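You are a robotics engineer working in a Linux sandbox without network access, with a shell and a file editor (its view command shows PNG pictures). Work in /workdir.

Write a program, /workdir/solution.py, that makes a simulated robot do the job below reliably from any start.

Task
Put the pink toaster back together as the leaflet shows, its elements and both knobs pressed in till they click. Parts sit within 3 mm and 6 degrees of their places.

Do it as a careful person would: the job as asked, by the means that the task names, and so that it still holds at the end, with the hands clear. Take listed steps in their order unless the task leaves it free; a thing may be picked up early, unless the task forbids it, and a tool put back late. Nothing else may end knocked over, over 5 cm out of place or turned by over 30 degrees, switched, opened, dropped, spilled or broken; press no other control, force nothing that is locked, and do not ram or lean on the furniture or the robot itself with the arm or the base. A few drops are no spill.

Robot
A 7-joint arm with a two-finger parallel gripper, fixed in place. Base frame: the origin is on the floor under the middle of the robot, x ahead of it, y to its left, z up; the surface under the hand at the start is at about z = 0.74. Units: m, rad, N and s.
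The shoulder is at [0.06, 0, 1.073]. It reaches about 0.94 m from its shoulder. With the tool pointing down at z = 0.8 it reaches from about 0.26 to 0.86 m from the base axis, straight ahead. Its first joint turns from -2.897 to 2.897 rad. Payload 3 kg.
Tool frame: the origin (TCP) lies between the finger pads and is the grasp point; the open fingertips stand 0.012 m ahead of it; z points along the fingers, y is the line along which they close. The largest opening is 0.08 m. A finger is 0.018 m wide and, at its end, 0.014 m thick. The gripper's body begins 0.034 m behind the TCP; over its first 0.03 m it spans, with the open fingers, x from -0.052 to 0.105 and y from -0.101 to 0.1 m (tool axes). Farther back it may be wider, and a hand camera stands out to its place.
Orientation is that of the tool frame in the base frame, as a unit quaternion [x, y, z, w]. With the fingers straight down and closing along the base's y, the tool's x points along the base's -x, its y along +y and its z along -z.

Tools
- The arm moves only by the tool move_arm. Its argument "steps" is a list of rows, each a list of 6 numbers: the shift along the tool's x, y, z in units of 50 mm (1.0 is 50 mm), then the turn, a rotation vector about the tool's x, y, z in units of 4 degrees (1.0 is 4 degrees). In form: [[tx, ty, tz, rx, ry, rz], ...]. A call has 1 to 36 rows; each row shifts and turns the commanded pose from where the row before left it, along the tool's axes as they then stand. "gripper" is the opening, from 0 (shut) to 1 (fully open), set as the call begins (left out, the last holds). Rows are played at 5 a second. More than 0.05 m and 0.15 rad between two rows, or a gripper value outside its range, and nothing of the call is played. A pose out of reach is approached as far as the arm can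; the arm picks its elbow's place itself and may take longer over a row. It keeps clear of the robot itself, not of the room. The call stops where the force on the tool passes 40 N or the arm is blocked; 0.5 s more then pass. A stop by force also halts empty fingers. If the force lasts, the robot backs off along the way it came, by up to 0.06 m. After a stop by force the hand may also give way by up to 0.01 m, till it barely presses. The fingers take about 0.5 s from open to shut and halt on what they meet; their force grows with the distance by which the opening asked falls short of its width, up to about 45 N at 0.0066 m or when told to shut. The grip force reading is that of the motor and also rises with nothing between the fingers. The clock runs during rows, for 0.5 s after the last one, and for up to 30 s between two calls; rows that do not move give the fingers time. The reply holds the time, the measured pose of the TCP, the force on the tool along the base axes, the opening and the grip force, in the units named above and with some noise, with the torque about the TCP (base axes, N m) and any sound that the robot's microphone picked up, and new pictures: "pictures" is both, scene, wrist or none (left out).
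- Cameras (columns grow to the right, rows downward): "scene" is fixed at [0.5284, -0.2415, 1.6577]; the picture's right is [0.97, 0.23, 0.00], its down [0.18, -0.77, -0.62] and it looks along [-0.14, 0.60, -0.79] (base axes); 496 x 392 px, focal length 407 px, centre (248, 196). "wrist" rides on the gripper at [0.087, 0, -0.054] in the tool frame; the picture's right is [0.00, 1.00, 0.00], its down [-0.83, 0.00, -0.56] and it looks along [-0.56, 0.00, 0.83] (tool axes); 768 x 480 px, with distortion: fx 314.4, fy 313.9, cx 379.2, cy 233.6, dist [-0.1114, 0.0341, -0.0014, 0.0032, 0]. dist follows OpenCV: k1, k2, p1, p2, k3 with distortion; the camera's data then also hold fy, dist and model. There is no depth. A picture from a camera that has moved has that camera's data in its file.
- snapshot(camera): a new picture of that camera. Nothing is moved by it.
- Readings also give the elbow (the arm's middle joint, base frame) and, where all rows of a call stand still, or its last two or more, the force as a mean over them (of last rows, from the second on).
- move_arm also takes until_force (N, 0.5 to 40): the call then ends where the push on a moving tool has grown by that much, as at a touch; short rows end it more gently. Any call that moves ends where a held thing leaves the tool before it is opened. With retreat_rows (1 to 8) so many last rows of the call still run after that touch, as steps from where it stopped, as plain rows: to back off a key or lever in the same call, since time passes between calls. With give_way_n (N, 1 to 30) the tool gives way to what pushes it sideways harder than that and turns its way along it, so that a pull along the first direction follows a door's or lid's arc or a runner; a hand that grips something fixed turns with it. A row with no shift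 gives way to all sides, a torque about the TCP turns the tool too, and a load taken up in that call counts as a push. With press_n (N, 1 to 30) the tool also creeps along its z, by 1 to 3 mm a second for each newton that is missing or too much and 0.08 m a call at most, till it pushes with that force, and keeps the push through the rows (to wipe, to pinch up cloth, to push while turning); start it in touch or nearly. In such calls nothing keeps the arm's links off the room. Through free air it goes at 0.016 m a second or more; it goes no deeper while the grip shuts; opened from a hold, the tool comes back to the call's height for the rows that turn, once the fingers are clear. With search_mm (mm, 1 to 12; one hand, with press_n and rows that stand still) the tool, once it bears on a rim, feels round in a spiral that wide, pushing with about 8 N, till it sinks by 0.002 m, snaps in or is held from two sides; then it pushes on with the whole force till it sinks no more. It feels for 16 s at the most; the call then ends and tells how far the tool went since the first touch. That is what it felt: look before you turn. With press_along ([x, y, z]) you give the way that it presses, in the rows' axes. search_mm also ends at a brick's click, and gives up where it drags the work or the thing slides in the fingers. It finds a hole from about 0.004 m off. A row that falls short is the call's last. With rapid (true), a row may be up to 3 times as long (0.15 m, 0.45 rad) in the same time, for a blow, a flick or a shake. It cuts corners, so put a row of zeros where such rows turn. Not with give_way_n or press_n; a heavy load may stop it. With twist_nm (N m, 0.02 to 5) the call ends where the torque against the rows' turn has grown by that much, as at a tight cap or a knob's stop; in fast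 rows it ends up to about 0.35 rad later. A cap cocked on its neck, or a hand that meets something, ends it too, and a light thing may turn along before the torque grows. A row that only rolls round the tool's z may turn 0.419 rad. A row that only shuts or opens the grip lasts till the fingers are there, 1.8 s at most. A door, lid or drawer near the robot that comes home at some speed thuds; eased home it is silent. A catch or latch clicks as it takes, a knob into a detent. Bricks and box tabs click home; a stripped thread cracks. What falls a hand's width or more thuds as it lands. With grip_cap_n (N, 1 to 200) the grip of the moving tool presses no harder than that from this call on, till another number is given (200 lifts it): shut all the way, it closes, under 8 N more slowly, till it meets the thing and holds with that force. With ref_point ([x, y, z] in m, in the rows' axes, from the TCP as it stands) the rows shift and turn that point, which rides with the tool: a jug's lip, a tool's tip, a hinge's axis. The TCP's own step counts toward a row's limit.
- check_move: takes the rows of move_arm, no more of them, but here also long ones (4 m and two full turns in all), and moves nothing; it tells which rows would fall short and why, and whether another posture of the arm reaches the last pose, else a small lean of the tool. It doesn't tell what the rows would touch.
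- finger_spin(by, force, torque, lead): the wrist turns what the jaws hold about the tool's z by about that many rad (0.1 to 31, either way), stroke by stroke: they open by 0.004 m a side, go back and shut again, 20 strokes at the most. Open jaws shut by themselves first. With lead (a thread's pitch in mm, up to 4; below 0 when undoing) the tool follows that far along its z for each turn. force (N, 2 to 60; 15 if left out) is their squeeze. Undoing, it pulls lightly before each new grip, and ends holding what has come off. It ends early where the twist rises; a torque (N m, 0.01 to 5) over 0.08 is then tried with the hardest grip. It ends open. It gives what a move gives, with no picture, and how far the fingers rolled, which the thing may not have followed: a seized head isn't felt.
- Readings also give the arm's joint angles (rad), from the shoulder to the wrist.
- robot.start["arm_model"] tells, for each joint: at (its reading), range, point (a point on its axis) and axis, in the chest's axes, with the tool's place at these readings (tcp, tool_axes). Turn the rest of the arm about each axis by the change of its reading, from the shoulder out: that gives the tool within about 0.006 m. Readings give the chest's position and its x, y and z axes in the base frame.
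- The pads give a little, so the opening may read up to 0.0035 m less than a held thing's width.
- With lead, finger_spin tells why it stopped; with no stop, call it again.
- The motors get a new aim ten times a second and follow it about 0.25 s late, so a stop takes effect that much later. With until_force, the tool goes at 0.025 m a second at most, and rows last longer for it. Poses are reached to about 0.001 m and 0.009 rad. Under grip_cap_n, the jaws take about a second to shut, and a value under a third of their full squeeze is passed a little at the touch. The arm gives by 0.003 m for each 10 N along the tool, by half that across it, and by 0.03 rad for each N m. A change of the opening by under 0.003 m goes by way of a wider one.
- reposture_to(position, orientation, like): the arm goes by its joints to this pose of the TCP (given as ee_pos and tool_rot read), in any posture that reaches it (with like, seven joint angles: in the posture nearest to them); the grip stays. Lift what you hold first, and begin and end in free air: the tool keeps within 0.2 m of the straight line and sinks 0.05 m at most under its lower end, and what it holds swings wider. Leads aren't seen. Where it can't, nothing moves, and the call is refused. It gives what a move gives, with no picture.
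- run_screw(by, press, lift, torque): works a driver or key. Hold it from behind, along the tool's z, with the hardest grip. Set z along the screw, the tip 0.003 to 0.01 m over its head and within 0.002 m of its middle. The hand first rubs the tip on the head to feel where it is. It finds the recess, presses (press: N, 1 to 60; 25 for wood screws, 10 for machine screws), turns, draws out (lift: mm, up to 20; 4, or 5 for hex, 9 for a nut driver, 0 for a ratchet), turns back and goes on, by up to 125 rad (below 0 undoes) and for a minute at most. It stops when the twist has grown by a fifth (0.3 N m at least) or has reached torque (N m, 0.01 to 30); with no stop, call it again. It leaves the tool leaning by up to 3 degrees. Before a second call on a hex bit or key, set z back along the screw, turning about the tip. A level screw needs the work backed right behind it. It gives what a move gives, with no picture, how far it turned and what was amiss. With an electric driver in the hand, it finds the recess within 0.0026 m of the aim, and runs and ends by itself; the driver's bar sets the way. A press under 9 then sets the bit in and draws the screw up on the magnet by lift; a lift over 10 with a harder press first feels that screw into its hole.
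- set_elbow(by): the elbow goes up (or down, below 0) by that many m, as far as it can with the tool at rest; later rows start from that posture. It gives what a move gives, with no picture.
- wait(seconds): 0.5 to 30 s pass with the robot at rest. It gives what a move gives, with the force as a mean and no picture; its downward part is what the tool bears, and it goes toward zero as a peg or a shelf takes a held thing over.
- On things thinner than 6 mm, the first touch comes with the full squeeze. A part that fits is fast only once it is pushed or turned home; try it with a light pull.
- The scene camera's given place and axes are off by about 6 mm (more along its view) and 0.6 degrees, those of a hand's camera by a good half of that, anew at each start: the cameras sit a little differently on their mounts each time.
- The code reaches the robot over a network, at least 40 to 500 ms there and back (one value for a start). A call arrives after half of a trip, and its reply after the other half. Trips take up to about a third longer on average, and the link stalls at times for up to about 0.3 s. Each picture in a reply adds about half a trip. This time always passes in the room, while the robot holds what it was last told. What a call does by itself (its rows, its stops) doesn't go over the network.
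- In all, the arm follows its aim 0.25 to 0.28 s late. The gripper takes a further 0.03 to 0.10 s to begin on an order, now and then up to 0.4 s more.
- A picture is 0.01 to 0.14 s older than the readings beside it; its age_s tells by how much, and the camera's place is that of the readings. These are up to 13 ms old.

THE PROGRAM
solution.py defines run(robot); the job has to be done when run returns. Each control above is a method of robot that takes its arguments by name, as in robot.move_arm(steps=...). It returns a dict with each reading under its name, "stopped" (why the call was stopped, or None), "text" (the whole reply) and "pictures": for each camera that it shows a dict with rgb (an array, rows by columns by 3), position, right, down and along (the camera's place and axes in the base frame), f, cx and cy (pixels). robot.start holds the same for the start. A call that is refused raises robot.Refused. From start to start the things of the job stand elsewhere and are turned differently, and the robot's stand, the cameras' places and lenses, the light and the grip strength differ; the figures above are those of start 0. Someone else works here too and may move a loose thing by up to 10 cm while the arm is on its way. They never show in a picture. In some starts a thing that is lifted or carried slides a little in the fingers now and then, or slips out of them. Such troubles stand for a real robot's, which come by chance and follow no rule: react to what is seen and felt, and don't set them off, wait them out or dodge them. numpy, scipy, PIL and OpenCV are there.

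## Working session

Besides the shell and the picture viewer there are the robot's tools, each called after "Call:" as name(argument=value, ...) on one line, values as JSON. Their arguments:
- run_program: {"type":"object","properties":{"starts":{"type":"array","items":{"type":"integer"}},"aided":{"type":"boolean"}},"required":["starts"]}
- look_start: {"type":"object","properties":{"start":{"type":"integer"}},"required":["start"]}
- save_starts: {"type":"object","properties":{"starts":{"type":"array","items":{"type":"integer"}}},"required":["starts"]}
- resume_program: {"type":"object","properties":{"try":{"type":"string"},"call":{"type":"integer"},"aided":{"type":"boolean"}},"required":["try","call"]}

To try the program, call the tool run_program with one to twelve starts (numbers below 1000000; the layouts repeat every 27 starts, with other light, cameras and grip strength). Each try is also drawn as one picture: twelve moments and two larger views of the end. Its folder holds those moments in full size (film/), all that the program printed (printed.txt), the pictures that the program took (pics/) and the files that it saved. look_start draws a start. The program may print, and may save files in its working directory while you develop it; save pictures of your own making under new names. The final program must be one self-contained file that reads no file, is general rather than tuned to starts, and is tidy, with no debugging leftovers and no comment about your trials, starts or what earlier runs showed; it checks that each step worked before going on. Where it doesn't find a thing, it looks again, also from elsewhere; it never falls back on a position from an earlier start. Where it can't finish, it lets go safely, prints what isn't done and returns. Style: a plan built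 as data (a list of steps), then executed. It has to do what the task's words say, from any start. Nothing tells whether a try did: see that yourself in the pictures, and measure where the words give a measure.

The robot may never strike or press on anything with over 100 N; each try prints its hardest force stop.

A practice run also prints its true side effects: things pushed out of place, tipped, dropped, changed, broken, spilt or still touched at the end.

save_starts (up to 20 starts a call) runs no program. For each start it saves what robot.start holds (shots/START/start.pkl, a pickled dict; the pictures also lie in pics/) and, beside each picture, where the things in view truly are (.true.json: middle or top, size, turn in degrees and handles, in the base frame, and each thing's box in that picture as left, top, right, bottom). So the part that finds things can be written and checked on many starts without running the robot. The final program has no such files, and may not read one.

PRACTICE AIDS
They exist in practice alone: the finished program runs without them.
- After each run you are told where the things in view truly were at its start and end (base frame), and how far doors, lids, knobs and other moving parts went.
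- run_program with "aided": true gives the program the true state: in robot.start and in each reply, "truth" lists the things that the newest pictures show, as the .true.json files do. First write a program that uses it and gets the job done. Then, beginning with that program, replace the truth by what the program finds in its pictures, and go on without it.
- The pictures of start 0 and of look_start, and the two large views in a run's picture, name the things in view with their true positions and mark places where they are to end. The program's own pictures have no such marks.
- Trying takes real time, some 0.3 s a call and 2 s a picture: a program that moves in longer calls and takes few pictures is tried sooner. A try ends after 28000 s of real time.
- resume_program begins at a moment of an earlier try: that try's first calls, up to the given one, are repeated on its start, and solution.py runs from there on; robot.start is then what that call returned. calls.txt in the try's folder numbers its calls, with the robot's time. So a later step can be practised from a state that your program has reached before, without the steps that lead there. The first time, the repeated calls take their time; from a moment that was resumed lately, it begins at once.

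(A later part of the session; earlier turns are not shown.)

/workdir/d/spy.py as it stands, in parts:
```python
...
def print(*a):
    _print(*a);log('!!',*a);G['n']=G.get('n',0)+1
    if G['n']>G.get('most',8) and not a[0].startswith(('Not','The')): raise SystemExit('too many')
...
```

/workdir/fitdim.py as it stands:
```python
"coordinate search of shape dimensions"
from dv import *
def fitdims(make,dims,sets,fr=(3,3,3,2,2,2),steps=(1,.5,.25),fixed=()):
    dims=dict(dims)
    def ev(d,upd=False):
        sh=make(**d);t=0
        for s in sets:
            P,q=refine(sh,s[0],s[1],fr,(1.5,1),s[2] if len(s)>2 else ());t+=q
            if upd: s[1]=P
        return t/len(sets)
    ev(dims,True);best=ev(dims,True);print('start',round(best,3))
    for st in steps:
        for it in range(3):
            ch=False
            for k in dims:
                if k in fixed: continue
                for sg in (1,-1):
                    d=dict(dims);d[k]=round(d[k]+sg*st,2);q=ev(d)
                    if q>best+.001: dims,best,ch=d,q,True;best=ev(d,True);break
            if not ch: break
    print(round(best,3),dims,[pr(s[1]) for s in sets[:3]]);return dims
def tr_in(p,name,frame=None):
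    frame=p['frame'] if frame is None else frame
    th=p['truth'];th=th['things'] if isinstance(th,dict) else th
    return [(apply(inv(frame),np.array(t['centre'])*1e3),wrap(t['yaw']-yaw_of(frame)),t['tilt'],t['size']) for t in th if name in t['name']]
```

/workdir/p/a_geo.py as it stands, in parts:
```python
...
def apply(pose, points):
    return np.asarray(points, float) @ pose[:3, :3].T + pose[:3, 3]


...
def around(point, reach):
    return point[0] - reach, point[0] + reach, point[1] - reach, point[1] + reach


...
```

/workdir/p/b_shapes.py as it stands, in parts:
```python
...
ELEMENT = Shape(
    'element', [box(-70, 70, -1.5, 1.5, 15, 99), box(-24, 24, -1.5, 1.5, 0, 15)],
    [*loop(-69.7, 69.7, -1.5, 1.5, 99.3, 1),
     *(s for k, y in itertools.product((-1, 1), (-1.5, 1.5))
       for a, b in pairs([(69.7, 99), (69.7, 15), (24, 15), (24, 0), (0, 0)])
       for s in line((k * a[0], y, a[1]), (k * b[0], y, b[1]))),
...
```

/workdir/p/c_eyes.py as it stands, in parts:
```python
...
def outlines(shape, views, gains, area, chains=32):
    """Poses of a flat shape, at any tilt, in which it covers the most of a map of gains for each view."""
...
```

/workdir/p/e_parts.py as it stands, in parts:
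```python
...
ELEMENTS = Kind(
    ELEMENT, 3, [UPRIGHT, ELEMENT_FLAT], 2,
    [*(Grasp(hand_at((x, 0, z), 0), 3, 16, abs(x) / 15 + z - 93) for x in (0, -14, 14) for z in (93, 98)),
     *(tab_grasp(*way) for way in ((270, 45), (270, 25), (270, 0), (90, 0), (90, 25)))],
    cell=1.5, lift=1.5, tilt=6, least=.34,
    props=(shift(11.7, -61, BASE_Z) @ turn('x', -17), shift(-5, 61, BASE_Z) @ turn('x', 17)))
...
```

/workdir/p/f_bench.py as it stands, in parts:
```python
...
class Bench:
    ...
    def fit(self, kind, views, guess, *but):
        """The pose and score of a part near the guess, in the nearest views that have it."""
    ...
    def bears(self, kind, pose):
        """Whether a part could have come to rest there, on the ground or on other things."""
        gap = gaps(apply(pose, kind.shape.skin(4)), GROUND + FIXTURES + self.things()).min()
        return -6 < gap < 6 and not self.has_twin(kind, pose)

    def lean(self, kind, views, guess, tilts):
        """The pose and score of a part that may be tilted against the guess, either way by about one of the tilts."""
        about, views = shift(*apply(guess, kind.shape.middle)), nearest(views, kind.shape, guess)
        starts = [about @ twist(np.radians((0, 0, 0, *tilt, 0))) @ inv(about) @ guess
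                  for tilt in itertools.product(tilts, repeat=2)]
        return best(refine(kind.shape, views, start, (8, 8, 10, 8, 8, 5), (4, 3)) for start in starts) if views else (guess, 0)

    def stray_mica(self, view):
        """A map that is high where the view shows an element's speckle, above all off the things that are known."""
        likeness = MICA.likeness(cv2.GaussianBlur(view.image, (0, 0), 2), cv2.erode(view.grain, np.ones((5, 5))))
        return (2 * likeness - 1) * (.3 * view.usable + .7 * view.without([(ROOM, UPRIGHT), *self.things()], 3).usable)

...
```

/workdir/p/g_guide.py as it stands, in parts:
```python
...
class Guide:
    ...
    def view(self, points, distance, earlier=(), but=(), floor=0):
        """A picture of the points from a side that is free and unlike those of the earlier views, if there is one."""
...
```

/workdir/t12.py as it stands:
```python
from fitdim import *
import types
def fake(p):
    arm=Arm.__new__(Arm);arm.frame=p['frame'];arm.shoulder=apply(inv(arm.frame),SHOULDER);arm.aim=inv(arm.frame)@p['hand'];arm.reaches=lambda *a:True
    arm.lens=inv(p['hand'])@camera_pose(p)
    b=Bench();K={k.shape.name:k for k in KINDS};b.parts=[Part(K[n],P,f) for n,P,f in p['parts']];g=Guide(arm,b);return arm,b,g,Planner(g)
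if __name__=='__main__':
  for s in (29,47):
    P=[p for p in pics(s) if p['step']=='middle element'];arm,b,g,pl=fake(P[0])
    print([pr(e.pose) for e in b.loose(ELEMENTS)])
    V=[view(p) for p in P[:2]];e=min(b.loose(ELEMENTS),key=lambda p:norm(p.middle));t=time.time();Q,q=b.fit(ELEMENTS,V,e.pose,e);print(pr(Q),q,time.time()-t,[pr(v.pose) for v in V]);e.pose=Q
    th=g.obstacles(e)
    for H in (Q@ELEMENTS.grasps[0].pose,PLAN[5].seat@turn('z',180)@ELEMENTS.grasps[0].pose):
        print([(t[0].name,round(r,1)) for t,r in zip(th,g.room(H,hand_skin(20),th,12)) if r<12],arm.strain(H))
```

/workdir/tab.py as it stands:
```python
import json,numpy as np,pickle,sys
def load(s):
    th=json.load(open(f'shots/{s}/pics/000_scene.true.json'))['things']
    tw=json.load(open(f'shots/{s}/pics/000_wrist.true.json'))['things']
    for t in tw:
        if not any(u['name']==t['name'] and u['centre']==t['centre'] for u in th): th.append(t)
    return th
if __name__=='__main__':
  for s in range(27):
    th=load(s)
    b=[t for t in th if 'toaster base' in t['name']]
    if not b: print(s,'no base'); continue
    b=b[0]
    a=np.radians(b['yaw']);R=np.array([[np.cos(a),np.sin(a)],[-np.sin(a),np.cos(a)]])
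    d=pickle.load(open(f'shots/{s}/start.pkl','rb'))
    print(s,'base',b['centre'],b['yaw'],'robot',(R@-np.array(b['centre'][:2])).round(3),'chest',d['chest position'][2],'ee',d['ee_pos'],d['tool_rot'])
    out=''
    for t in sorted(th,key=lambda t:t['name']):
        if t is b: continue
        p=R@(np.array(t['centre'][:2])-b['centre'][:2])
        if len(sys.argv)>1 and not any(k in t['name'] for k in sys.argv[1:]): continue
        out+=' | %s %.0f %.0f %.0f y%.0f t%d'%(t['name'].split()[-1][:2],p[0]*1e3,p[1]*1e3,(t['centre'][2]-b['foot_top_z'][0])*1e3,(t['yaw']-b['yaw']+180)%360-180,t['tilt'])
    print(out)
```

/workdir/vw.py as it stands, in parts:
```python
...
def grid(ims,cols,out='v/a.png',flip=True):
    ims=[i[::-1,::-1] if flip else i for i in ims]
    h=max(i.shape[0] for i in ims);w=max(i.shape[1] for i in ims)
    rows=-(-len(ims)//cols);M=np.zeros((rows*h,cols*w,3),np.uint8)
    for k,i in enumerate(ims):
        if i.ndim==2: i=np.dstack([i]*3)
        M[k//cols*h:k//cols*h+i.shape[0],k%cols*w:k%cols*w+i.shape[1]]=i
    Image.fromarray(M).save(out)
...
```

Call:
run_program(starts=[478,483,468,461], aided=true)

```text
start 478: the program ran to its end; ended at 740 s after 386 calls; force stops 0; side effects: none; picture: runs/024_start478/film.png
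truly, at the start (base frame, m): copper spring middle [0.121, 0.496, 0.767], turned -43.0 degrees; copper spring middle [0.207, 0.622, 0.767], turned 45.0 degrees; bread carriage middle [0.465, 0.207, 0.773], turned -45.0 degrees; wire guard middle [0.583, 0.286, 0.79], turned 45.0 degrees; wire guard middle [0.704, 0.167, 0.778], turned 132.0 degrees; pink toaster shell middle [0.133, 0.762, 0.817], turned -45.0 degrees; crumb tray middle [0.02, 0.68, 0.762], turned 45.0 degrees; heating element middle [0.475, 0.394, 0.801], turned 45.0 degrees; heating element middle [0.506, 0.364, 0.801], turned 45.0 degrees; heating element middle [0.536, 0.333, 0.801], turned 45.0 degrees; cream dial middle [0.191, 0.444, 0.761], turned 32.0 degrees
truly, at the end (base frame, m): copper spring middle [0.121, 0.496, 0.767], turned -43.0 degrees; copper spring middle [0.207, 0.622, 0.767], turned 45.0 degrees; bread carriage middle [0.465, 0.207, 0.773], turned -45.0 degrees; wire guard middle [0.375, 0.541, 0.82], turned 135.0 degrees; wire guard middle [0.346, 0.512, 0.82], turned -45.0 degrees; pink toaster shell middle [0.133, 0.762, 0.817], turned -45.0 degrees; crumb tray middle [0.02, 0.68, 0.762], turned 45.0 degrees; heating element middle [0.357, 0.53, 0.832], turned 135.0 degrees; heating element middle [0.327, 0.5, 0.832], turned 135.0 degrees; heating element middle [0.308, 0.447, 0.773], turned 136.0 degrees; red lever knob middle [0.212, 0.815, 0.75], turned -116.0 degrees; cream dial middle [0.191, 0.444, 0.761], turned 32.0 degrees; toaster base middle [0.345, 0.532, 0.81], turned -45.0 degrees; toaster parts board middle [0.309, 0.486, 0.754], turned -45.0 degrees; toaster leaflet middle [0.705, 0.453, 0.873], turned -44.0 degrees
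truly, parts that move: top dresser drawer slides from 0 (shut) to 475 (open) mm: 0 at the start, 0 to 0 on the way, 0 at the end; pink mailer left front ear turns from 90 (shut) to 0 (open) degrees: 0.4 at the start, 0.4 to 0.4 on the way, 0.4 at the end
middle element: the element slipped out of the fingers
back element: the element slipped out of the fingers
front element: the element slipped out of the fingers
The toaster is together.

start 483: the program ran to its end; ended at 681 s after 414 calls; force stops 0; side effects: none; picture: runs/024_start483/film.png
truly, at the start (base frame, m): copper spring middle [0.63, 0.491, 0.755], turned 90.0 degrees; copper spring middle [0.334, 0.28, 0.767], turned -104.0 degrees; bread carriage middle [0.375, -0.032, 0.773], turned -90.0 degrees; wire guard middle [0.524, -0.209, 0.778], turned 159.0 degrees; wire guard middle [0.515, -0.13, 0.79], turned 0.0 degrees; pink toaster shell middle [0.533, 0.595, 0.817], turned -90.0 degrees; crumb tray middle [0.395, 0.617, 0.762], turned 0.0 degrees; heating element middle [0.515, 0.093, 0.801], turned 0.0 degrees; heating element middle [0.515, 0.05, 0.801], turned 0.0 degrees; heating element middle [0.515, 0.007, 0.801], turned 0.0 degrees; red lever knob middle [0.397, 0.429, 0.762], turned -121.0 degrees; cream dial middle [0.382, 0.142, 0.761], turned 121.0 degrees
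truly, at the end (base frame, m): copper spring middle [0.63, 0.491, 0.755], turned 90.0 degrees; copper spring middle [0.334, 0.28, 0.767], turned -103.0 degrees; bread carriage middle [0.376, -0.033, 0.773], turned -90.0 degrees; wire guard middle [0.506, 0.268, 0.82], turned -90.0 degrees; wire guard middle [0.548, 0.268, 0.82], turned 90.0 degrees; pink toaster shell middle [0.533, 0.595, 0.817], turned -90.0 degrees; crumb tray middle [0.395, 0.617, 0.762], turned 0.0 degrees; heating element middle [0.569, 0.272, 0.832], turned 90.0 degrees; heating element middle [0.527, 0.272, 0.832], turned 90.0 degrees; heating element middle [0.485, 0.272, 0.832], turned 90.0 degrees; red lever knob middle [0.397, 0.429, 0.762], turned -121.0 degrees; cream dial middle [0.382, 0.142, 0.761], turned 121.0 degrees; toaster base middle [0.52, 0.283, 0.81], turned -90.0 degrees; toaster parts board middle [0.462, 0.275, 0.754], turned -90.0 degrees; toaster leaflet middle [0.715, -0.035, 0.873], turned -90.0 degrees
truly, parts that move: pink mailer left front ear turns from 90 (shut) to 0 (open) degrees: 0 at the start, 0 to 0 on the way, 0 at the end
middle element: the element slipped out of the fingers
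back element: the element slipped out of the fingers
front element: the element slipped out of the fingers
The toaster is together.

start 468: the program ran to its end; ended at 1972 s after 1156 calls; force stops 0; side effects: toaster element2 on the floor; picture: runs/024_start468/film.png
truly, at the start (base frame, m): copper spring middle [0.283, 0.478, 0.767], turned -43.0 degrees; copper spring middle [0.302, 0.455, 0.767], turned -150.0 degrees; bread carriage middle [0.5, 0.313, 0.773], turned -45.0 degrees; wire guard middle [0.619, 0.392, 0.79], turned 45.0 degrees; wire guard middle [0.682, 0.24, 0.778], turned -139.0 degrees; pink toaster shell middle [0.168, 0.868, 0.817], turned -45.0 degrees; crumb tray middle [0.055, 0.786, 0.762], turned 45.0 degrees; heating element middle [0.511, 0.5, 0.801], turned 45.0 degrees; heating element middle [0.541, 0.47, 0.801], turned 45.0 degrees; heating element middle [0.572, 0.44, 0.801], turned 45.0 degrees; red lever knob middle [0.206, 0.538, 0.762], turned 60.0 degrees; cream dial middle [0.196, 0.691, 0.761], turned -45.0 degrees
truly, at the end (base frame, m): copper spring middle [0.283, 0.478, 0.767], turned -43.0 degrees; copper spring middle [0.301, 0.456, 0.767], turned -153.0 degrees; bread carriage middle [0.5, 0.313, 0.773], turned -45.0 degrees; wire guard middle [0.41, 0.648, 0.82], turned 135.0 degrees; wire guard middle [0.381, 0.617, 0.82], turned -45.0 degrees; pink toaster shell middle [0.168, 0.868, 0.817], turned -45.0 degrees; crumb tray middle [0.055, 0.786, 0.762], turned 45.0 degrees; heating element middle [0.391, 0.467, 0.77], turned 49.0 degrees; heating element middle [0.392, 0.636, 0.832], turned 135.0 degrees; heating element middle [0.206, 0.277, 0.001], turned 100.0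 degrees; red lever knob middle [0.206, 0.538, 0.762], turned 60.0 degrees; cream dial middle [0.196, 0.691, 0.761], turned -45.0 degrees; toaster parts board middle [0.344, 0.592, 0.754], turned -45.0 degrees; toaster base middle [0.38, 0.638, 0.81], turned -45.0 degrees
truly, parts that move: pink mailer left inner wall turns from 90 (shut) to 0 (open) degrees: -0.1 at the start, -0.1 to -0.1 on the way, -0.1 at the end; pink mailer left outer wall turns from 90 (shut) to 0 (open) degrees: 0.8 at the start, 0.8 to 0.8 on the way, 0.8 at the end; top dresser drawer slides from 0 (shut) to 475 (open) mm: 0 at the start, 0 to 0 on the way, 0 at the end
middle element: the element slipped out of the fingers
back element: the element slipped out of the fingers
back element: the fingers did not close on the element
back element: the fingers did not close on the element
back element: the fingers did not close on the element
back element: no element is to be seen
back element: no element is to be seen
back element: no element is to be seen
back element: no element is to be seen
front element: no element is to be seen
front element: no element is to be seen
front element: no element is to be seen
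front element: no element is to be seen
The toaster is together.

start 461: the program ran to its end; ended at 1428 s after 810 calls; force stops 0; side effects: none; picture: runs/024_start461/film.png
truly, at the start (base frame, m): copper spring middle [0.614, 0.391, 0.767], turned 87.0 degrees; copper spring middle [0.445, 0.263, 0.767], turned 38.0 degrees; bread carriage middle [0.475, -0.082, 0.773], turned -90.0 degrees; wire guard middle [0.615, -0.11, 0.79], turned 0.0 degrees; wire guard middle [0.615, -0.18, 0.79], turned 0.0 degrees; pink toaster shell middle [0.633, 0.545, 0.817], turned -90.0 degrees; crumb tray middle [0.495, 0.567, 0.762], turned 0.0 degrees; heating element middle [0.615, 0.043, 0.801], turned 0.0 degrees; heating element middle [0.615, 0.0, 0.801], turned 0.0 degrees; heating element middle [0.615, -0.043, 0.801], turned 0.0 degrees; red lever knob middle [0.429, 0.358, 0.762], turned -172.0 degrees; cream dial middle [0.499, 0.082, 0.761], turned 74.0 degrees; toaster parts board middle [0.562, 0.225, 0.754], turned -90.0 degrees; toaster base middle [0.62, 0.233, 0.81], turned -90.0 degrees
truly, at the end (base frame, m): bread carriage middle [0.475, -0.082, 0.773], turned -90.0 degrees; wire guard middle [0.648, 0.218, 0.82], turned 90.0 degrees; wire guard middle [0.606, 0.218, 0.82], turned 90.0 degrees; pink toaster shell middle [0.633, 0.545, 0.817], turned -90.0 degrees; crumb tray middle [0.495, 0.567, 0.762], turned 0.0 degrees; heating element middle [0.457, 0.093, 0.765], turned 22.0 degrees; heating element middle [0.627, 0.222, 0.832], turned 90.0 degrees; heating element middle [0.669, 0.222, 0.832], turned 90.0 degrees; toaster leaflet middle [0.815, -0.085, 0.873], turned -90.0 degrees
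truly, parts that move: top dresser drawer slides from 0 (shut) to 475 (open) mm: 0 at the start, 0 to 0 on the way, 0 at the end; pink mailer left front ear turns from 90 (shut) to 0 (open) degrees: -0.1 at the start, -0.1 to -0.1 on the way, -0.1 at the end; pink mailer front wall turns from 90 (shut) to 0 (open) degrees: -0.5 at the start, -0.5 to -0.5 on the way, -0.5 at the end
middle element: the element slipped out of the fingers
back element: the element slipped out of the fingers
front element: no element is to be seen
front element: no element is to be seen
front element: no element is to be seen
front element: no element is to be seen
The toaster is together.
```

```bash
cd /workdir; for s in 478 483 468 461; do echo "--- $s"; grep -e FORCED -e DROP -e FALLEN -e RESULT -e '!!' -e 'PLAN element' -e 'INSPECT.*element' -e END runs/024_start$s/log.txt | grep -v 'None$' | cut -c1-270; done
```

```text
--- 478
RESULT back guard True
RESULT front guard True
PLAN element seat 1 g0 [189 -11 93] h90 l-0 -> [12 0 123] h180 l0
INSPECT True element [191 -12 49] y90 t4 true+[-0.4 1.2 0.1] y90 t4
PLAN element seat 1 g0 [188 -12 93] h90 l-0 -> [12 0 123] h180 l0
FORCED ('middle element', 'element') 3 25 [193.4 -68.4 45.1][90.1 0.3 -0. ]
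!! middle element: the element slipped out of the fingers
DROP middle element element [193 -68 95] y90 t0 true+[0.2 -13.3 -40.6] y90 t15 from [193. -12. -0.]
FALLEN 8 ['0.45 element [193 -81 54] y-90 t15 true+[0.5 0.2 -0.1] y90 t15', '0.45 element [193 -81 54] y90 t15 true+[0.5 0.2 -0.1] y90 t15', '0.45 element [193 -81 54] y-90 t15 true+[0.5 0.2 -0.1] y90 t15']
PLAN element seat 1 g0 [193 -92 96] h90 l15 -> [12 0 123] h180 l0
INSPECT True element [194 -82 54] y90 t15 true+[0. 1.2 0.1] y90 t15
PLAN element seat 1 g0 [194 -93 96] h90 l15 -> [12 0 123] h180 l0
RESULT middle element True
PLAN element seat 1 g0 [232 -12 93] h90 l-0 -> [12 42 123] h180 l0
INSPECT True element [233 -12 49] y90 t5 true+[-0.4 0.9 0.4] y90 t5
PLAN element seat 1 g0 [229 -11 92] h90 l-0 -> [12 42 123] h180 l0
FORCED ('back element', 'element') 23 27 [11.4 -21.1 144.1][179.6 0.2 -0.2]
!! back element: the element slipped out of the fingers
DROP back element element [11 -22 194] y180 t0 true+[-0.9 -0.9 -50.3] y-180 t0 from [237. -12. -0.]
FALLEN 7 ['0.49 element [10 -23 143] y-0 t0 true+[0.1 0.1 0.7] y-180 t0', '0.49 element [10 -23 143] y180 t0 true+[0.1 0.1 0.7] y-180 t0', '0.49 element [10 -23 143] y180 t0 true+[0.1 0.1 0.7] y-180 t0']
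PLAN element seat 1 g0 [10 -23 186] h180 l0 -> [12 42 123] h180 l0
INSPECT True element [10 -23 143] y180 t0 true+[-0.6 -0.1 0.1] y-180 t0
PLAN element seat 1 g0 [11 -23 187] h180 l0 -> [12 42 123] h180 l0
RESULT back element True
INSPECT True element [275 -12 49] y90 t6 true+[0.1 0.9 0.6] y90 t6
PLAN element seat 1 g0 [270 -12 92] h90 l-0 -> [12 -42 123] h180 l0
FORCED ('front element', 'element') 19 26 [30. -123.4 45.6][173.1 -0.2 -0.2]
!! front element: the element slipped out of the fingers
DROP front element element [31 -124 96] y174 t0 true+[4.4 41.7 -72.2] y177 t63 from [280. -12. -0.]
FALLEN 6 ['0.53 element [31 50 80] y180 t10 true+[-19.3 -7.6 0. ] y-180 t0']
INSPECT True element [12 42 80] y180 t0 true+[-0.1 0.9 0.8] y-180 t0
PLAN element seat 1 g0 [12 42 123] h180 l0 -> [12 -42 123] h180 l0
RESULT front element True
!! The toaster is together.
END cpu 133 wall 1210 MB 545
--- 483
RESULT back guard True
RESULT front guard True
PLAN element seat 1 g0 [188 -12 93] h90 l0 -> [12 0 123] h180 l0
INSPECT True element [191 -12 49] y90 t4 true+[-0.6 0.3 -0.4] y90 t4
PLAN element seat 1 g0 [188 -12 93] h90 l-0 -> [12 0 123] h180 l0
FORCED ('middle element', 'element') 5 27 [193.4 -124.9 45.5][89.7 0. 0.1]
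!! middle element: the element slipped out of the fingers
DROP middle element element [193 -124 95] y90 t0 true+[-30.3 -20.7 -77.1] y83 t71 from [194. -12. 0.]
FALLEN 7 ['0.50 element [164 -145 18] y83 t70 true+[-0.3 0.1 -0.2] y83 t71', '0.49 element [164 -145 18] y-97 t70 true+[-0.3 0.1 -0.2] y83 t71', '0.31 element [164 -146 12] y84 t72 true+[-0.8 1.4 6.3] y83 t71']
PLAN element seat 1 g0 [231 -12 93] h90 l0 -> [12 0 123] h180 l0
INSPECT True element [234 -13 49] y90 t4 true+[-0.5 0.6 -0.1] y90 t4
PLAN element seat 1 g0 [231 -12 93] h90 l-0 -> [12 0 123] h180 l0
RESULT middle element True
PLAN element seat 1 g0 [274 -12 93] h90 l0 -> [12 42 123] h180 l0
INSPECT True element [276 -12 50] y90 t4 true+[0.1 0.1 -0.5] y90 t4
PLAN element seat 1 g0 [273 -12 93] h90 l-0 -> [12 42 123] h180 l0
FORCED ('back element', 'element') 8 29 [240.9 -150.9 55.2][102.6 -0.1 -0. ]
!! back element: the element slipped out of the fingers
DROP back element element [241 -151 105] y103 t0 true+[44.9 13.1 -90.7] y94 t90 from [279. -12. 0.]
FALLEN 8 ['0.55 element [287 -137 15] y94 t89 true+[-0.8 -0.5 -1. ] y94 t90', '0.55 element [287 -137 15] y94 t89 true+[-0.8 -0.5 -1. ] y94 t90', '0.55 element [287 -137 15] y94 t89 true+[-0.8 -0.5 -1. ] y94 t90']
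INSPECT True element [164 -145 17] y-97 t70 true+[-0.9 -0.2 -0.2] y83 t71
PLAN element park 2 g6 [205 -150 20] h173 l-25 -> [-5 74 46] h270 l28
PLAN element seat 1 g0 [-4 35 119] h180 l0 -> [12 42 123] h180 l0
INSPECT True element [-4 46 77] y0 t20 true+[-1. -0.6 0.1] y-180 t20
PLAN element seat 1 g1 [-4 33 123] h180 l0 -> [12 42 128] h180 l0
RESULT back element True
INSPECT True element [287 -139 16] y-85 t90 true+[-0.7 -0.2 -1.5] y95 t90
PLAN element park 1 g6 [249 -142 33] h5 l-45 -> [12 -74 46] h90 l28
FORCED ('front element', 'element') 13 24 [98.4 -121.9 56.7][148.5 -14.7 42.6]
!! front element: the element slipped out of the fingers
DROP front element element [124 -98 92] y149 t45 true+[30.4 -17. -71. ] y173 t91 from [238. -143. 15.]
FALLEN 9 ['0.49 element [155 -115 22] y-6 t91 true+[-0.8 -0. -1. ] y173 t91', '0.49 element [155 -115 22] y-6 t91 true+[-0.8 -0. -1. ] y173 t91', '0.49 element [155 -115 22] y174 t91 true+[-0.8 -0. -0.9] y173 t91']
INSPECT True element [155 -115 22] y-7 t90 true+[-0.9 -0.2 -0.9] y173 t91
PLAN element park 1 g6 [155 -153 39] h83 l-45 -> [12 -74 46] h90 l28
INSPECT True element [12 -44 76] y-180 t17 true+[-0.3 -0.1 1.8] y-180 t17
PLAN element seat 1 g1 [13 -32 123] h180 l1 -> [12 -42 128] h180 l0
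RESULT front element True
!! The toaster is together.
END cpu 142 wall 981 MB 519
--- 468
RESULT back guard True
RESULT front guard True
PLAN element seat 1 g0 [188 -12 93] h90 l-0 -> [12 0 123] h180 l0
INSPECT True element [190 -12 50] y90 t4 true+[-0.8 0.2 -0.6] y90 t4
PLAN element seat 1 g0 [187 -12 93] h90 l0 -> [12 0 123] h180 l0
FORCED ('middle element', 'element') 7 27 [179. -123.9 45.3][96.4 -0.4 -0.1]
!! middle element: the element slipped out of the fingers
DROP middle element element [178 -124 95] y96 t0 true+[-46.6 -5.4 -77.8] y91 t90 from [193. -12. 0.]
FALLEN 7 ['0.52 element [131 -130 18] y91 t89 true+[0. 0.1 -0.4] y91 t90']
PLAN element seat 1 g0 [231 -12 93] h90 l0 -> [12 0 123] h180 l0
INSPECT True element [233 -13 48] y90 t4 true+[0.5 0.8 0.8] y90 t4
PLAN element seat 1 g0 [230 -13 92] h90 l-0 -> [12 0 123] h180 l0
RESULT middle element True
PLAN element seat 1 g0 [274 -12 93] h90 l0 -> [12 42 123] h180 l0
INSPECT True element [276 -12 50] y90 t4 true+[-0.3 0. -0.9] y90 t5
PLAN element seat 1 g0 [273 -12 93] h90 l0 -> [12 42 123] h180 l0
FORCED ('back element', 'element') 16 29 [90. -150.1 50. ][154. 0. -0.2]
!! back element: the element slipped out of the fingers
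DROP back element element [90 -150 100] y154 t0 true+[41.5 20.8 -82.4] y91 t90 from [279. -12. 1.]
FALLEN 10 []
FALLEN 33 []
INSPECT True element [125 -130 17] y91 t90 true+[7. 0.3 0.1] y91 t90
PLAN element park 2 g6 [163 -133 34] h181 l-45 -> [12 -74 46] h90 l28
!! back element: the fingers did not close on the element
INSPECT True element [124 -127 18] y92 t91 true+[6.6 0.5 -1. ] y92 t90
PLAN element park 2 g6 [161 -130 35] h182 l-46 -> [12 -74 46] h90 l28
!! back element: the fingers did not close on the element
INSPECT True element [122 -131 18] y92 t91 true+[5.8 0.7 -0.6] y92 t90
PLAN element park 2 g6 [160 -134 35] h182 l-46 -> [12 -74 46] h90 l28
!! back element: the fingers did not close on the element
FALLEN 28 ['0.34 element [-468 106 38] y-17 t102 true+[478.7 -106.5 42.3] y-180 t0', '0.03 element [-454 114 79] y-38 t78 true+[464.8 -114.1 0.8] y-180 t0']
INSPECT False element [-468 106 38] y-17 t102 true+[478.7 -106.5 42.3] y-180 t0
!! back element: no element is to be seen
FALLEN 36 []
!! back element: no element is to be seen
FALLEN 32 []
!! back element: no element is to be seen
FALLEN 40 []
!! back element: no element is to be seen
RESULT back element False
FALLEN 27 []
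!! front element: no element is to be seen
FALLEN 25 []
!! front element: no element is to be seen
FALLEN 25 ['0.20 element [-463 34 117] y30 t112 true+[473.3 -34.4 -36.9] y-180 t0']
!! front element: no element is to be seen
FALLEN 28 []
!! front element: no element is to be seen
RESULT front element False
!! The toaster is together.
END cpu 379 wall 2362 MB 1092
--- 461
INSPECT True element [191 -12 48] y90 t3 true+[-0.1 0.8 1.3] y90 t3
RESULT back guard True
RESULT front guard True
PLAN element seat 1 g0 [189 -13 91] h90 l1 -> [12 0 123] h180 l0
INSPECT True element [191 -12 49] y90 t4 true+[0.3 0.4 0.2] y90 t4
PLAN element seat 1 g0 [188 -12 92] h90 l-0 -> [12 0 123] h180 l0
FORCED ('middle element', 'element') 8 25 [161. -125.6 45.1][104.9 -0.1 -0.1]
!! middle element: the element slipped out of the fingers
DROP middle element element [161 -126 95] y105 t0 true+[-20.3 -43. -81.4] y112 t96 from [193. -12. -0.]
FALLEN 8 []
FALLEN 32 []
PLAN element seat 1 g0 [231 -12 93] h90 l0 -> [12 0 123] h180 l0
INSPECT True element [233 -12 49] y90 t4 true+[0.4 0.6 0.5] y90 t4
PLAN element seat 1 g0 [231 -12 92] h90 l-0 -> [12 0 123] h180 l0
RESULT middle element True
INSPECT True element [276 -12 49] y90 t4 true+[0.7 0.4 0.1] y90 t4
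PLAN element seat 1 g0 [273 -12 93] h90 l0 -> [12 42 123] h180 l0
FORCED ('back element', 'element') 6 27 [279.8 -148.8 45.9][90.2 -0.1 -0. ]
!! back element: the element slipped out of the fingers
DROP back element element [280 -149 96] y90 t0 true+[0.2 -0.1 -33.2] y90 t0 from [279. -12. -0.]
FALLEN 6 ['0.47 element [279 -149 62] y90 t0 true+[0.7 0.2 -0.2] y90 t0', '0.47 element [279 -149 62] y-90 t0 true+[0.7 0.2 -0.2] y90 t0', '0.47 element [279 -149 62] y90 t0 true+[0.7 0.2 -0.2] y90 t0']
INSPECT True element [280 -149 61] y90 t1 true+[0.3 0. 0.8] y90 t0
PLAN element seat 1 g0 [279 -149 105] h90 l1 -> [12 42 123] h180 l0
RESULT back element True
FALLEN 42 []
!! front element: no element is to be seen
FALLEN 34 []
!! front element: no element is to be seen
FALLEN 35 ['0.21 element [8 41 94] y-5 t23 true+[4. 1.1 -13.6] y-180 t0']
!! front element: no element is to be seen
FALLEN 32 ['0.21 element [-7 43 117] y153 t101 true+[18.5 -0.9 -36.5] y-180 t0', '0.22 element [16 38 119] y-12 t53 true+[-3.8 4.6 -39. ] y-180 t0', '0.20 element [-6 45 118] y148 t99 true+[17.9 -2.4 -37.4] y-180 t0']
!! front element: no element is to be seen
RESULT front element False
!! The toaster is together.
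END cpu 311 wall 1778 MB 1135
```

```bash
cd /workdir && cat dv.py | head -50; cat vw.py; cat t35.py | head -30; for s in 461 468 478; do grep -n -e 'PIC' -e FALLEN -e FORCED runs/024_start$s/log.txt | awk '/FORCED|FALLEN/{print last; print substr($0,1,60)} {last=$0}' | grep -v '^$' | head -14; done
```

```text
"dev helpers; loads the program's parts"
import glob,pickle,json,time,sys,os
for f in sorted(glob.glob('/workdir/p/*.py')): exec(compile(open(f).read(),f,'exec'))
from vw import L,grid,zoom
import tab
np.set_printoptions(suppress=True,linewidth=200,precision=2)
def rgb(view): return (np.exp(view.image)-20).clip(0,255).astype(np.uint8)
def overlay(view,items,k=2,box=None,flip=True,size=None,window=1.):
    "items: (shape,pose); green = matched samples, red = not"
    im=rgb(view)*(.6+.4*view.usable[...,None]);im=im.astype(np.uint8)
    if box is None:
        if size:
            c=view.project(apply(items[0][1],items[0][0].middle));box=[int(c[0]-size[0]/2),int(c[1]-size[1]/2),int(c[0]+size[0]/2),int(c[1]+size[1]/2)]
        else: box=[0,0,im.shape[1],im.shape[0]]
    M=np.array([[k,0,-box[0]*k+(k-1)/2],[0,k,-box[1]*k+(k-1)/2]],float)
    im=cv2.warpAffine(im,M,(int((box[2]-box[0])*k),int((box[3]-box[1])*k)),flags=cv2.INTER_CUBIC)
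    for sh,P in items:
        own,pl,st=match(view,sh,P,window)
        if not len(own): continue
        d=misfit(inv(view.pose)@P,own,pl)[0];uv=view.project(apply(P,own))@M[:,:2].T+M[:,2]
        for (u,v),e,s in zip(uv,d,st): cv2.circle(im,(int(u*16),int(v*16)),16,(0,255,0) if abs(e)<.8 and s>.3 else (0,160,255) if s>.3 and abs(e)<2 else (255,0,255),-1,cv2.LINE_AA,4)
    return np.ascontiguousarray(im[::-1,::-1]) if flip else im
def pr(P):
    return '%s rv%s'%(P[:3,3].round(1),Rotation.from_matrix(P[:3,:3]).as_euler('ZYX',degrees=True).round(1))
def trueB(th):
    "B frame from truth (base frame, mm)"
    tr=[t for t in th if 'crumb' in t['name']][0];y=tr['yaw']-90
    return shift(tr['centre'][0]*1e3,tr['centre'][1]*1e3,752)@turn('z',y)@shift(334,132.2,0)
def oldview(n,B=None,mount=np.eye(4)):
    p=L(n);C=camera_pose(p);v=View(p,C@mount if B is None else inv(B)@C@mount)
    W=p['W'].copy();W[:3,3]*=1e3;T=p['T'].copy()
    if abs(T[:3,3]).max()<2: T[:3,3]*=1e3
    v.hand=W@T if B is None else inv(B)@W@T
    return v.without([(fingers(round(p.get('width',.08)*1e3)),v.hand)],7)
W2=shift(627.4,233,752)@turn('z',-90)
def folder(run): return sorted(glob.glob(f'/workdir/runs/*_start{run}' if isinstance(run,int) else f'/workdir/runs/{run}*'))[-1]
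def pic(run,k):
    p=L(folder(run)+'/v%03d'%k);p['rgb']=cv2.imdecode(p['png'],1);return p
def pics(run): return [pic(run,k+1) for k in range(len(glob.glob(folder(run)+'/v*.pkl')))]
def view(p,frame=None,mount=None):
    frame=p['frame'] if frame is None else frame;mount=p['mount'] if mount is None else mount
    v=View(p,inv(frame)@camera_pose(p)@mount);v.hand=inv(frame)@p['hand'];return v.without([(fingers(round(p['opening'])),v.hand)],7)
def rawray(p,C,uv):
    K=np.array([[p['f'],0,p['cx']],[0,p['fy'],p['cy']],[0,0,1.]])
    x=cv2.undistortPointsIter(np.array(uv,float).reshape(-1,1,2),K,np.array(p['dist'],float),None,None,(3,50,1e-9)).ravel()
    return unit(C[:3,:3]@[*x,1])
def tri(obs):
    A=np.zeros((3,3));b=np.zeros(3)
    for c,d in obs: M=np.eye(3)-np.outer(d,d);A+=M;b+=M@c
    X=np.linalg.solve(A,b);return X,[round(float(norm(np.cross(X-c,d))),1) for c,d in obs]
import pickle,numpy as np,sys,cv2
from PIL import Image
def L(n): return pickle.load(open(n if n.endswith('.pkl') else n+'.pkl','rb'))
def grid(ims,cols,out='v/a.png',flip=True):
    ims=[i[::-1,::-1] if flip else i for i in ims]
    h=max(i.shape[0] for i in ims);w=max(i.shape[1] for i in ims)
    rows=-(-len(ims)//cols);M=np.zeros((rows*h,cols*w,3),np.uint8)
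    for k,i in enumerate(ims):
        if i.ndim==2: i=np.dstack([i]*3)
        M[k//cols*h:k//cols*h+i.shape[0],k%cols*w:k%cols*w+i.shape[1]]=i
    Image.fromarray(M).save(out)
def zoom(im,box,k): return cv2.resize(np.ascontiguousarray(im[box[1]:box[3],box[0]:box[2]]),None,fx=k,fy=k,interpolation=cv2.INTER_CUBIC)
"fallen element offline: t35.py START FIRST N"
from t12 import *
cv2.setNumThreads(1)
s,k,n=map(int,sys.argv[1:4]);P=[pic(s,i) for i in range(k,k+n)];arm,b,g,pl=fake(P[0]);V=[view(p) for p in P]
MICA=Finish(.33,.44,.075)
def gain(v):
    like=MICA.likeness(cv2.GaussianBlur(v.image,(0,0),2),cv2.erode(v.grain,np.ones((5,5))))
    bare=v.without(b.things()+[(ROOM,UPRIGHT)],3).usable
    return (2*like-1)*(.3*v.usable+.7*bare)
G=[gain(v) for v in V];t=time.time();O=outlines(ELEMENT,V,G,(-30,270,-130,170));print(time.time()-t)
for Q in O[:48:5]:
    R,q=refine(ELEMENT,V,Q,(8,8,8,8,8,8),(4,3,2,1.5,1));print(apply(Q,ELEMENT.middle).round(),Q[:3,1].round(2),Q[:3,2].round(2),'%.2f'%q,apply(R,ELEMENT.middle).round(),R[:3,1].round(2))
print([t for t in tr_in(P[0],'element')])
grid([cv2.resize(((g_+1)*127).astype(np.uint8),None,fx=.5,fy=.5,interpolation=cv2.INTER_AREA) for g_ in G[:3]],3)
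111:123 PIC 30 verify
120:FORCED ('middle element', 'element') 8 25 [161. -125.6 4
143:159 PIC 39 cover
145:FALLEN 8 []
214:259 PIC 71 cover
215:FALLEN 32 []
255:299 PIC 78 verify
266:FORCED ('back element', 'element') 6 27 [279.8 -148.8 45
285:332 PIC 85 cover
287:FALLEN 6 ['0.47 element [279 -149 62] y90 t0 true+[0.7 0
407:491 PIC 131 cover
408:FALLEN 42 []
481:599 PIC 165 cover
482:FALLEN 34 []
110:118 PIC 26 verify
122:FORCED ('middle element', 'element') 7 27 [179. -123.9 4
143:154 PIC 34 cover
145:FALLEN 7 ['0.52 element [131 -130 18] y91 t89 true+[0. 0
193:201 PIC 41 verify
202:FORCED ('back element', 'element') 16 29 [90. -150.1 50.
229:243 PIC 52 cover
231:FALLEN 10 []
302:347 PIC 85 cover
303:FALLEN 33 []
427:492 PIC 122 cover
428:FALLEN 28 ['0.34 element [-468 106 38] y-17 t102 true+[4
511:609 PIC 160 cover
512:FALLEN 36 []
121:137 PIC 32 verify
134:FORCED ('middle element', 'element') 3 25 [193.4 -68.4 4
157:177 PIC 41 cover
159:FALLEN 8 ['0.45 element [193 -81 54] y-90 t15 true+[0.5 
202:221 PIC 48 verify
215:FORCED ('back element', 'element') 23 27 [11.4 -21.1 144
236:258 PIC 56 cover
238:FALLEN 7 ['0.49 element [10 -23 143] y-0 t0 true+[0.1 0.
281:301 PIC 63 verify
291:FORCED ('front element', 'element') 19 26 [30. -123.4 45
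310:332 PIC 70 cover
312:FALLEN 6 ['0.53 element [31 50 80] y180 t10 true+[-19.3 
```

```bash
cd /workdir && export OMP_NUM_THREADS=1 && cat > t39.py <<'E'
from t12 import *
ims=[]
for s,k in ((461,33),(461,35),(468,45),(468,47),(478,65),(478,67)):
    p=pic(s,k);ims.append(cv2.resize(p['rgb'],None,fx=.7,fy=.7,interpolation=cv2.INTER_AREA))
grid(ims,2)
E
python t39.py
```

```text
(no output)
```

View /workdir/v/a.png

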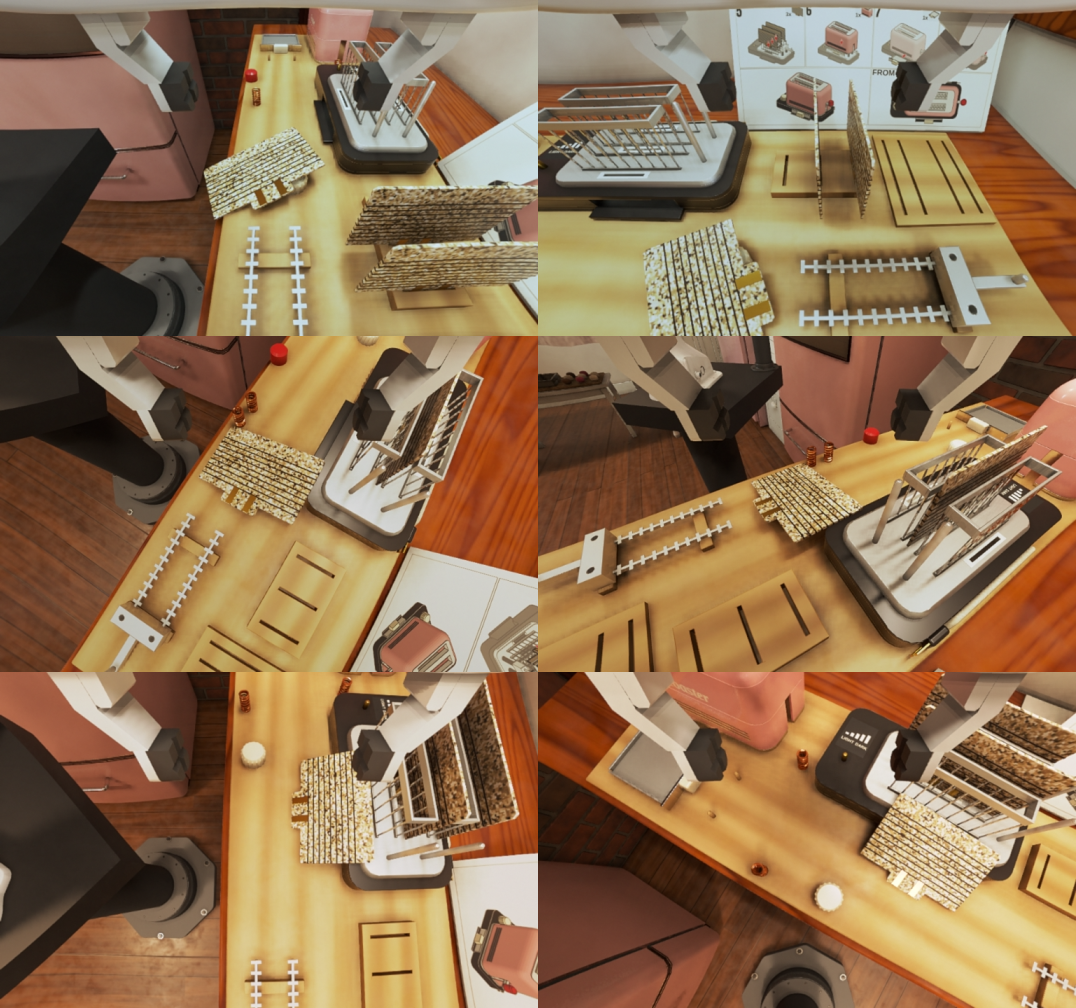

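```bash
cd /workdir && export OMP_NUM_THREADS=1 && cat > t35.py <<'E'
"fallen element offline: t35.py START FIRST N X Y ..."
from t12 import *
cv2.setNumThreads(1)
A=list(map(int,sys.argv[1:]));ims=[]
for s,k,n,x,y in zip(*[iter(A)]*5):
    P=[pic(s,i) for i in range(k,k+n)];arm,b,g,pl=fake(P[0]);V=[view(p) for p in P];area=around((x,y),150)
    G=[b.stray_mica(v) for v in V];t=time.time();O=outlines(ELEMENT,V,G,area)
    T=[t for p in P for t in tr_in(p,'element') if all(norm(t[0]-q.middle)>9 for q in b.parts if q.kind is ELEMENTS)][0];print(s,'true',T[0].round(),T[1:3],'%.1fs'%(time.time()-t))
    for Q in O[:32:6]:
        R,q=b.lean(ELEMENTS,V,Q,(0,));R2,q2=b.fit(ELEMENTS,V,R);print('  ',apply(Q,ELEMENT.middle).round(),Q[:3,1].round(2),Q[:3,2].round(2),'%.2f %.2f'%(q,q2),apply(R2,ELEMENT.middle).round(),R2[:3,1].round(2),b.bears(ELEMENTS,R2))
    ims+=[cv2.resize(((g_+1)*127).astype(np.uint8),None,fx=.4,fy=.4,interpolation=cv2.INTER_AREA) for g_ in G[1:4]]
grid(ims,3)
E
python t35.py 461 32 8 161 -126 468 43 10 90 -150 478 65 6 31 -124
```

```text
461 true [ 141. -169.   13.] (np.float64(112.01097919532066), 96) 2.5s
   [233. -12.  60.] [1.   0.01 0.06] [ 0.06 -0.03 -1.  ] 0.30 0.56 [233. -12.  49.] [1.   0.   0.07] False
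   [234. -13.  53.] [ 1.   -0.03  0.02] [-0.02 -0.04  1.  ] 0.45 0.56 [233. -12.  49.] [1.   0.   0.07] False
   [241. -15.  74.] [-0.99  0.11  0.03] [ 0.02  0.46 -0.89] 0.17 0.19 [243. -12.  71.] [-0.99  0.11  0.08] True
   [253. -14.  66.] [ 0.97 -0.23 -0.06] [ 0.13  0.73 -0.67] 0.16 0.13 [248. -10.  67.] [ 0.93 -0.36  0.01] False
   [274.   4.  74.] [-0.99  0.06 -0.1 ] [-0.09 -0.91  0.41] 0.17 0.19 [272.   3.  72.] [-1.    0.03 -0.09] True
   [ 321. -287.  153.] [-0.18  0.08 -0.98] [-0.38  0.91  0.14] 0.00 0.00 [ 321. -287.  153.] [-0.18  0.08 -0.98] False
468 true [ 133. -385. -751.] (np.float64(145.04665690847526), 90) 3.0s
   [ 128. -128.   15.] [ 0.02 -0.13  0.99] [-1.   -0.03  0.02] 0.15 0.43 [ 125. -134.   10.] [-0.02 -0.07  1.  ] False
   [ 130. -134.   -0.] [0.16 0.   0.99] [-0.99  0.05  0.16] 0.22 0.40 [ 130. -137.    4.] [ 0.08 -0.04  1.  ] True
   [ 125. -124.   21.] [ 0.65 -0.19  0.74] [ 0.74 -0.08 -0.67] 0.16 0.20 [ 126. -130.   18.] [ 0.71 -0.21  0.67] False
   [-15.  31.  48.] [-0.51  0.58  0.64] [0.85 0.46 0.27] 0.05 0.08 [-12.  25.  46.] [-0.38  0.64  0.67] False
   [ 7. 21. 67.] [ 0.54 -0.55 -0.64] [-0.38 -0.83  0.39] 0.04 0.05 [12. 18. 64.] [ 0.5  -0.64 -0.59] False
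   [ 2.  4. 91.] [ 0.45 -0.66 -0.6 ] [-0.88 -0.44 -0.17] 0.05 0.05 [ 3. -1. 87.] [ 0.33 -0.72 -0.61] False
478 true [ 35. -82.  23.] (np.float64(177.06418483752304), 63) 1.4s
   [ 14. -76.  48.] [-0.1  -0.78  0.61] [-0.99  0.16  0.03] 0.12 0.14 [ 15. -72.  44.] [-0.3  -0.72  0.62] True
   [ 16. -67.  57.] [ 0.18  0.73 -0.66] [-0.98  0.22 -0.02] 0.12 0.15 [ 17. -63.  54.] [ 0.26  0.72 -0.64] True
   [ 20. -78.  54.] [-0.07 -0.82  0.57] [ 0.54 -0.51 -0.67] 0.13 0.17 [ 22. -75.  54.] [-0.03 -0.88  0.48] False
   [14. 52. 84.] [-0.04 -0.97 -0.24] [ 0.05  0.24 -0.97] 0.18 0.54 [10. 55. 82.] [-0.   -0.96 -0.27] False
   [20. 54. 72.] [ 0.34 -0.94 -0.06] [-0.46 -0.11 -0.88] 0.17 0.17 [20. 53. 72.] [ 0.32 -0.95 -0.06] False
   [22. 36. 69.] [ 0.13 -0.97 -0.18] [ 0.98  0.16 -0.14] 0.15 0.26 [23. 38. 69.] [ 0.22 -0.96 -0.16] False
```

View /workdir/v/a.png

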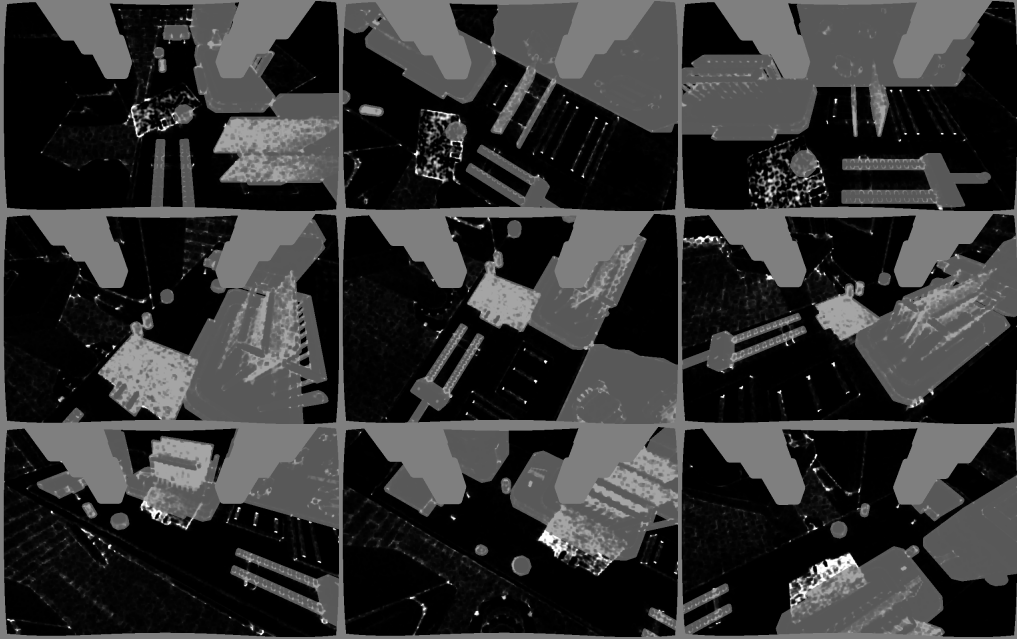

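```bash
cd /workdir && export OMP_NUM_THREADS=1 && cat > t40.py <<'E'
from t12 import *
cv2.setNumThreads(1)
ims=[]
for s,k in ((461,33),(461,35),(468,45),(478,65),(478,39),(483,36),(450,72),(461,82)):
    p=pic(s,k);v=view(p);arm,b,g,pl=fake(p)
    c=cv2.GaussianBlur(v.image,(0,0),2.5);gr=cv2.erode(v.grain,np.ones((5,5)));m=(gr>.03)&(v.usable>0)
    r,y=c[...,0]-c[...,1],c[...,1]-c[...,2]
    print(s,k,'red',np.percentile(r[m],[5,25,50,75,95]).round(2),'yel',np.percentile(y[m],[5,25,50,75,95]).round(2),'grain',np.percentile(gr[m],[5,25,50,75,95]).round(3))
    ims.append(cv2.resize((gr/.08*255).clip(0,255).astype(np.uint8),None,fx=.4,fy=.4,interpolation=cv2.INTER_AREA))
grid(ims,3)
E
python t40.py
```

```text
461 33 red [-0.02  0.04  0.15  0.18  0.3 ] yel [0.09 0.19 0.28 0.34 0.41] grain [0.03 0.04 0.06 0.08 0.12]
461 35 red [-0.03 -0.    0.03  0.1   0.23] yel [0.05 0.11 0.18 0.25 0.39] grain [0.03 0.04 0.06 0.08 0.13]
468 45 red [0.07 0.12 0.16 0.23 0.46] yel [0.13 0.21 0.29 0.36 0.54] grain [0.03 0.05 0.08 0.11 0.16]
478 65 red [0.09 0.14 0.24 0.3  0.46] yel [0.15 0.24 0.3  0.37 0.49] grain [0.03 0.05 0.07 0.1  0.14]
478 39 red [0.11 0.27 0.32 0.35 0.45] yel [0.15 0.34 0.41 0.47 0.54] grain [0.03 0.05 0.07 0.1  0.13]
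483 36 red [0.06 0.1  0.14 0.24 0.37] yel [0.15 0.21 0.26 0.37 0.53] grain [0.03 0.04 0.06 0.09 0.15]
450 72 red [0.14 0.19 0.27 0.38 0.61] yel [0.19 0.24 0.31 0.42 0.61] grain [0.03 0.04 0.07 0.11 0.17]
461 82 red [-0.01  0.08  0.16  0.19  0.36] yel [0.07 0.15 0.28 0.34 0.51] grain [0.03 0.04 0.07 0.11 0.15]
```

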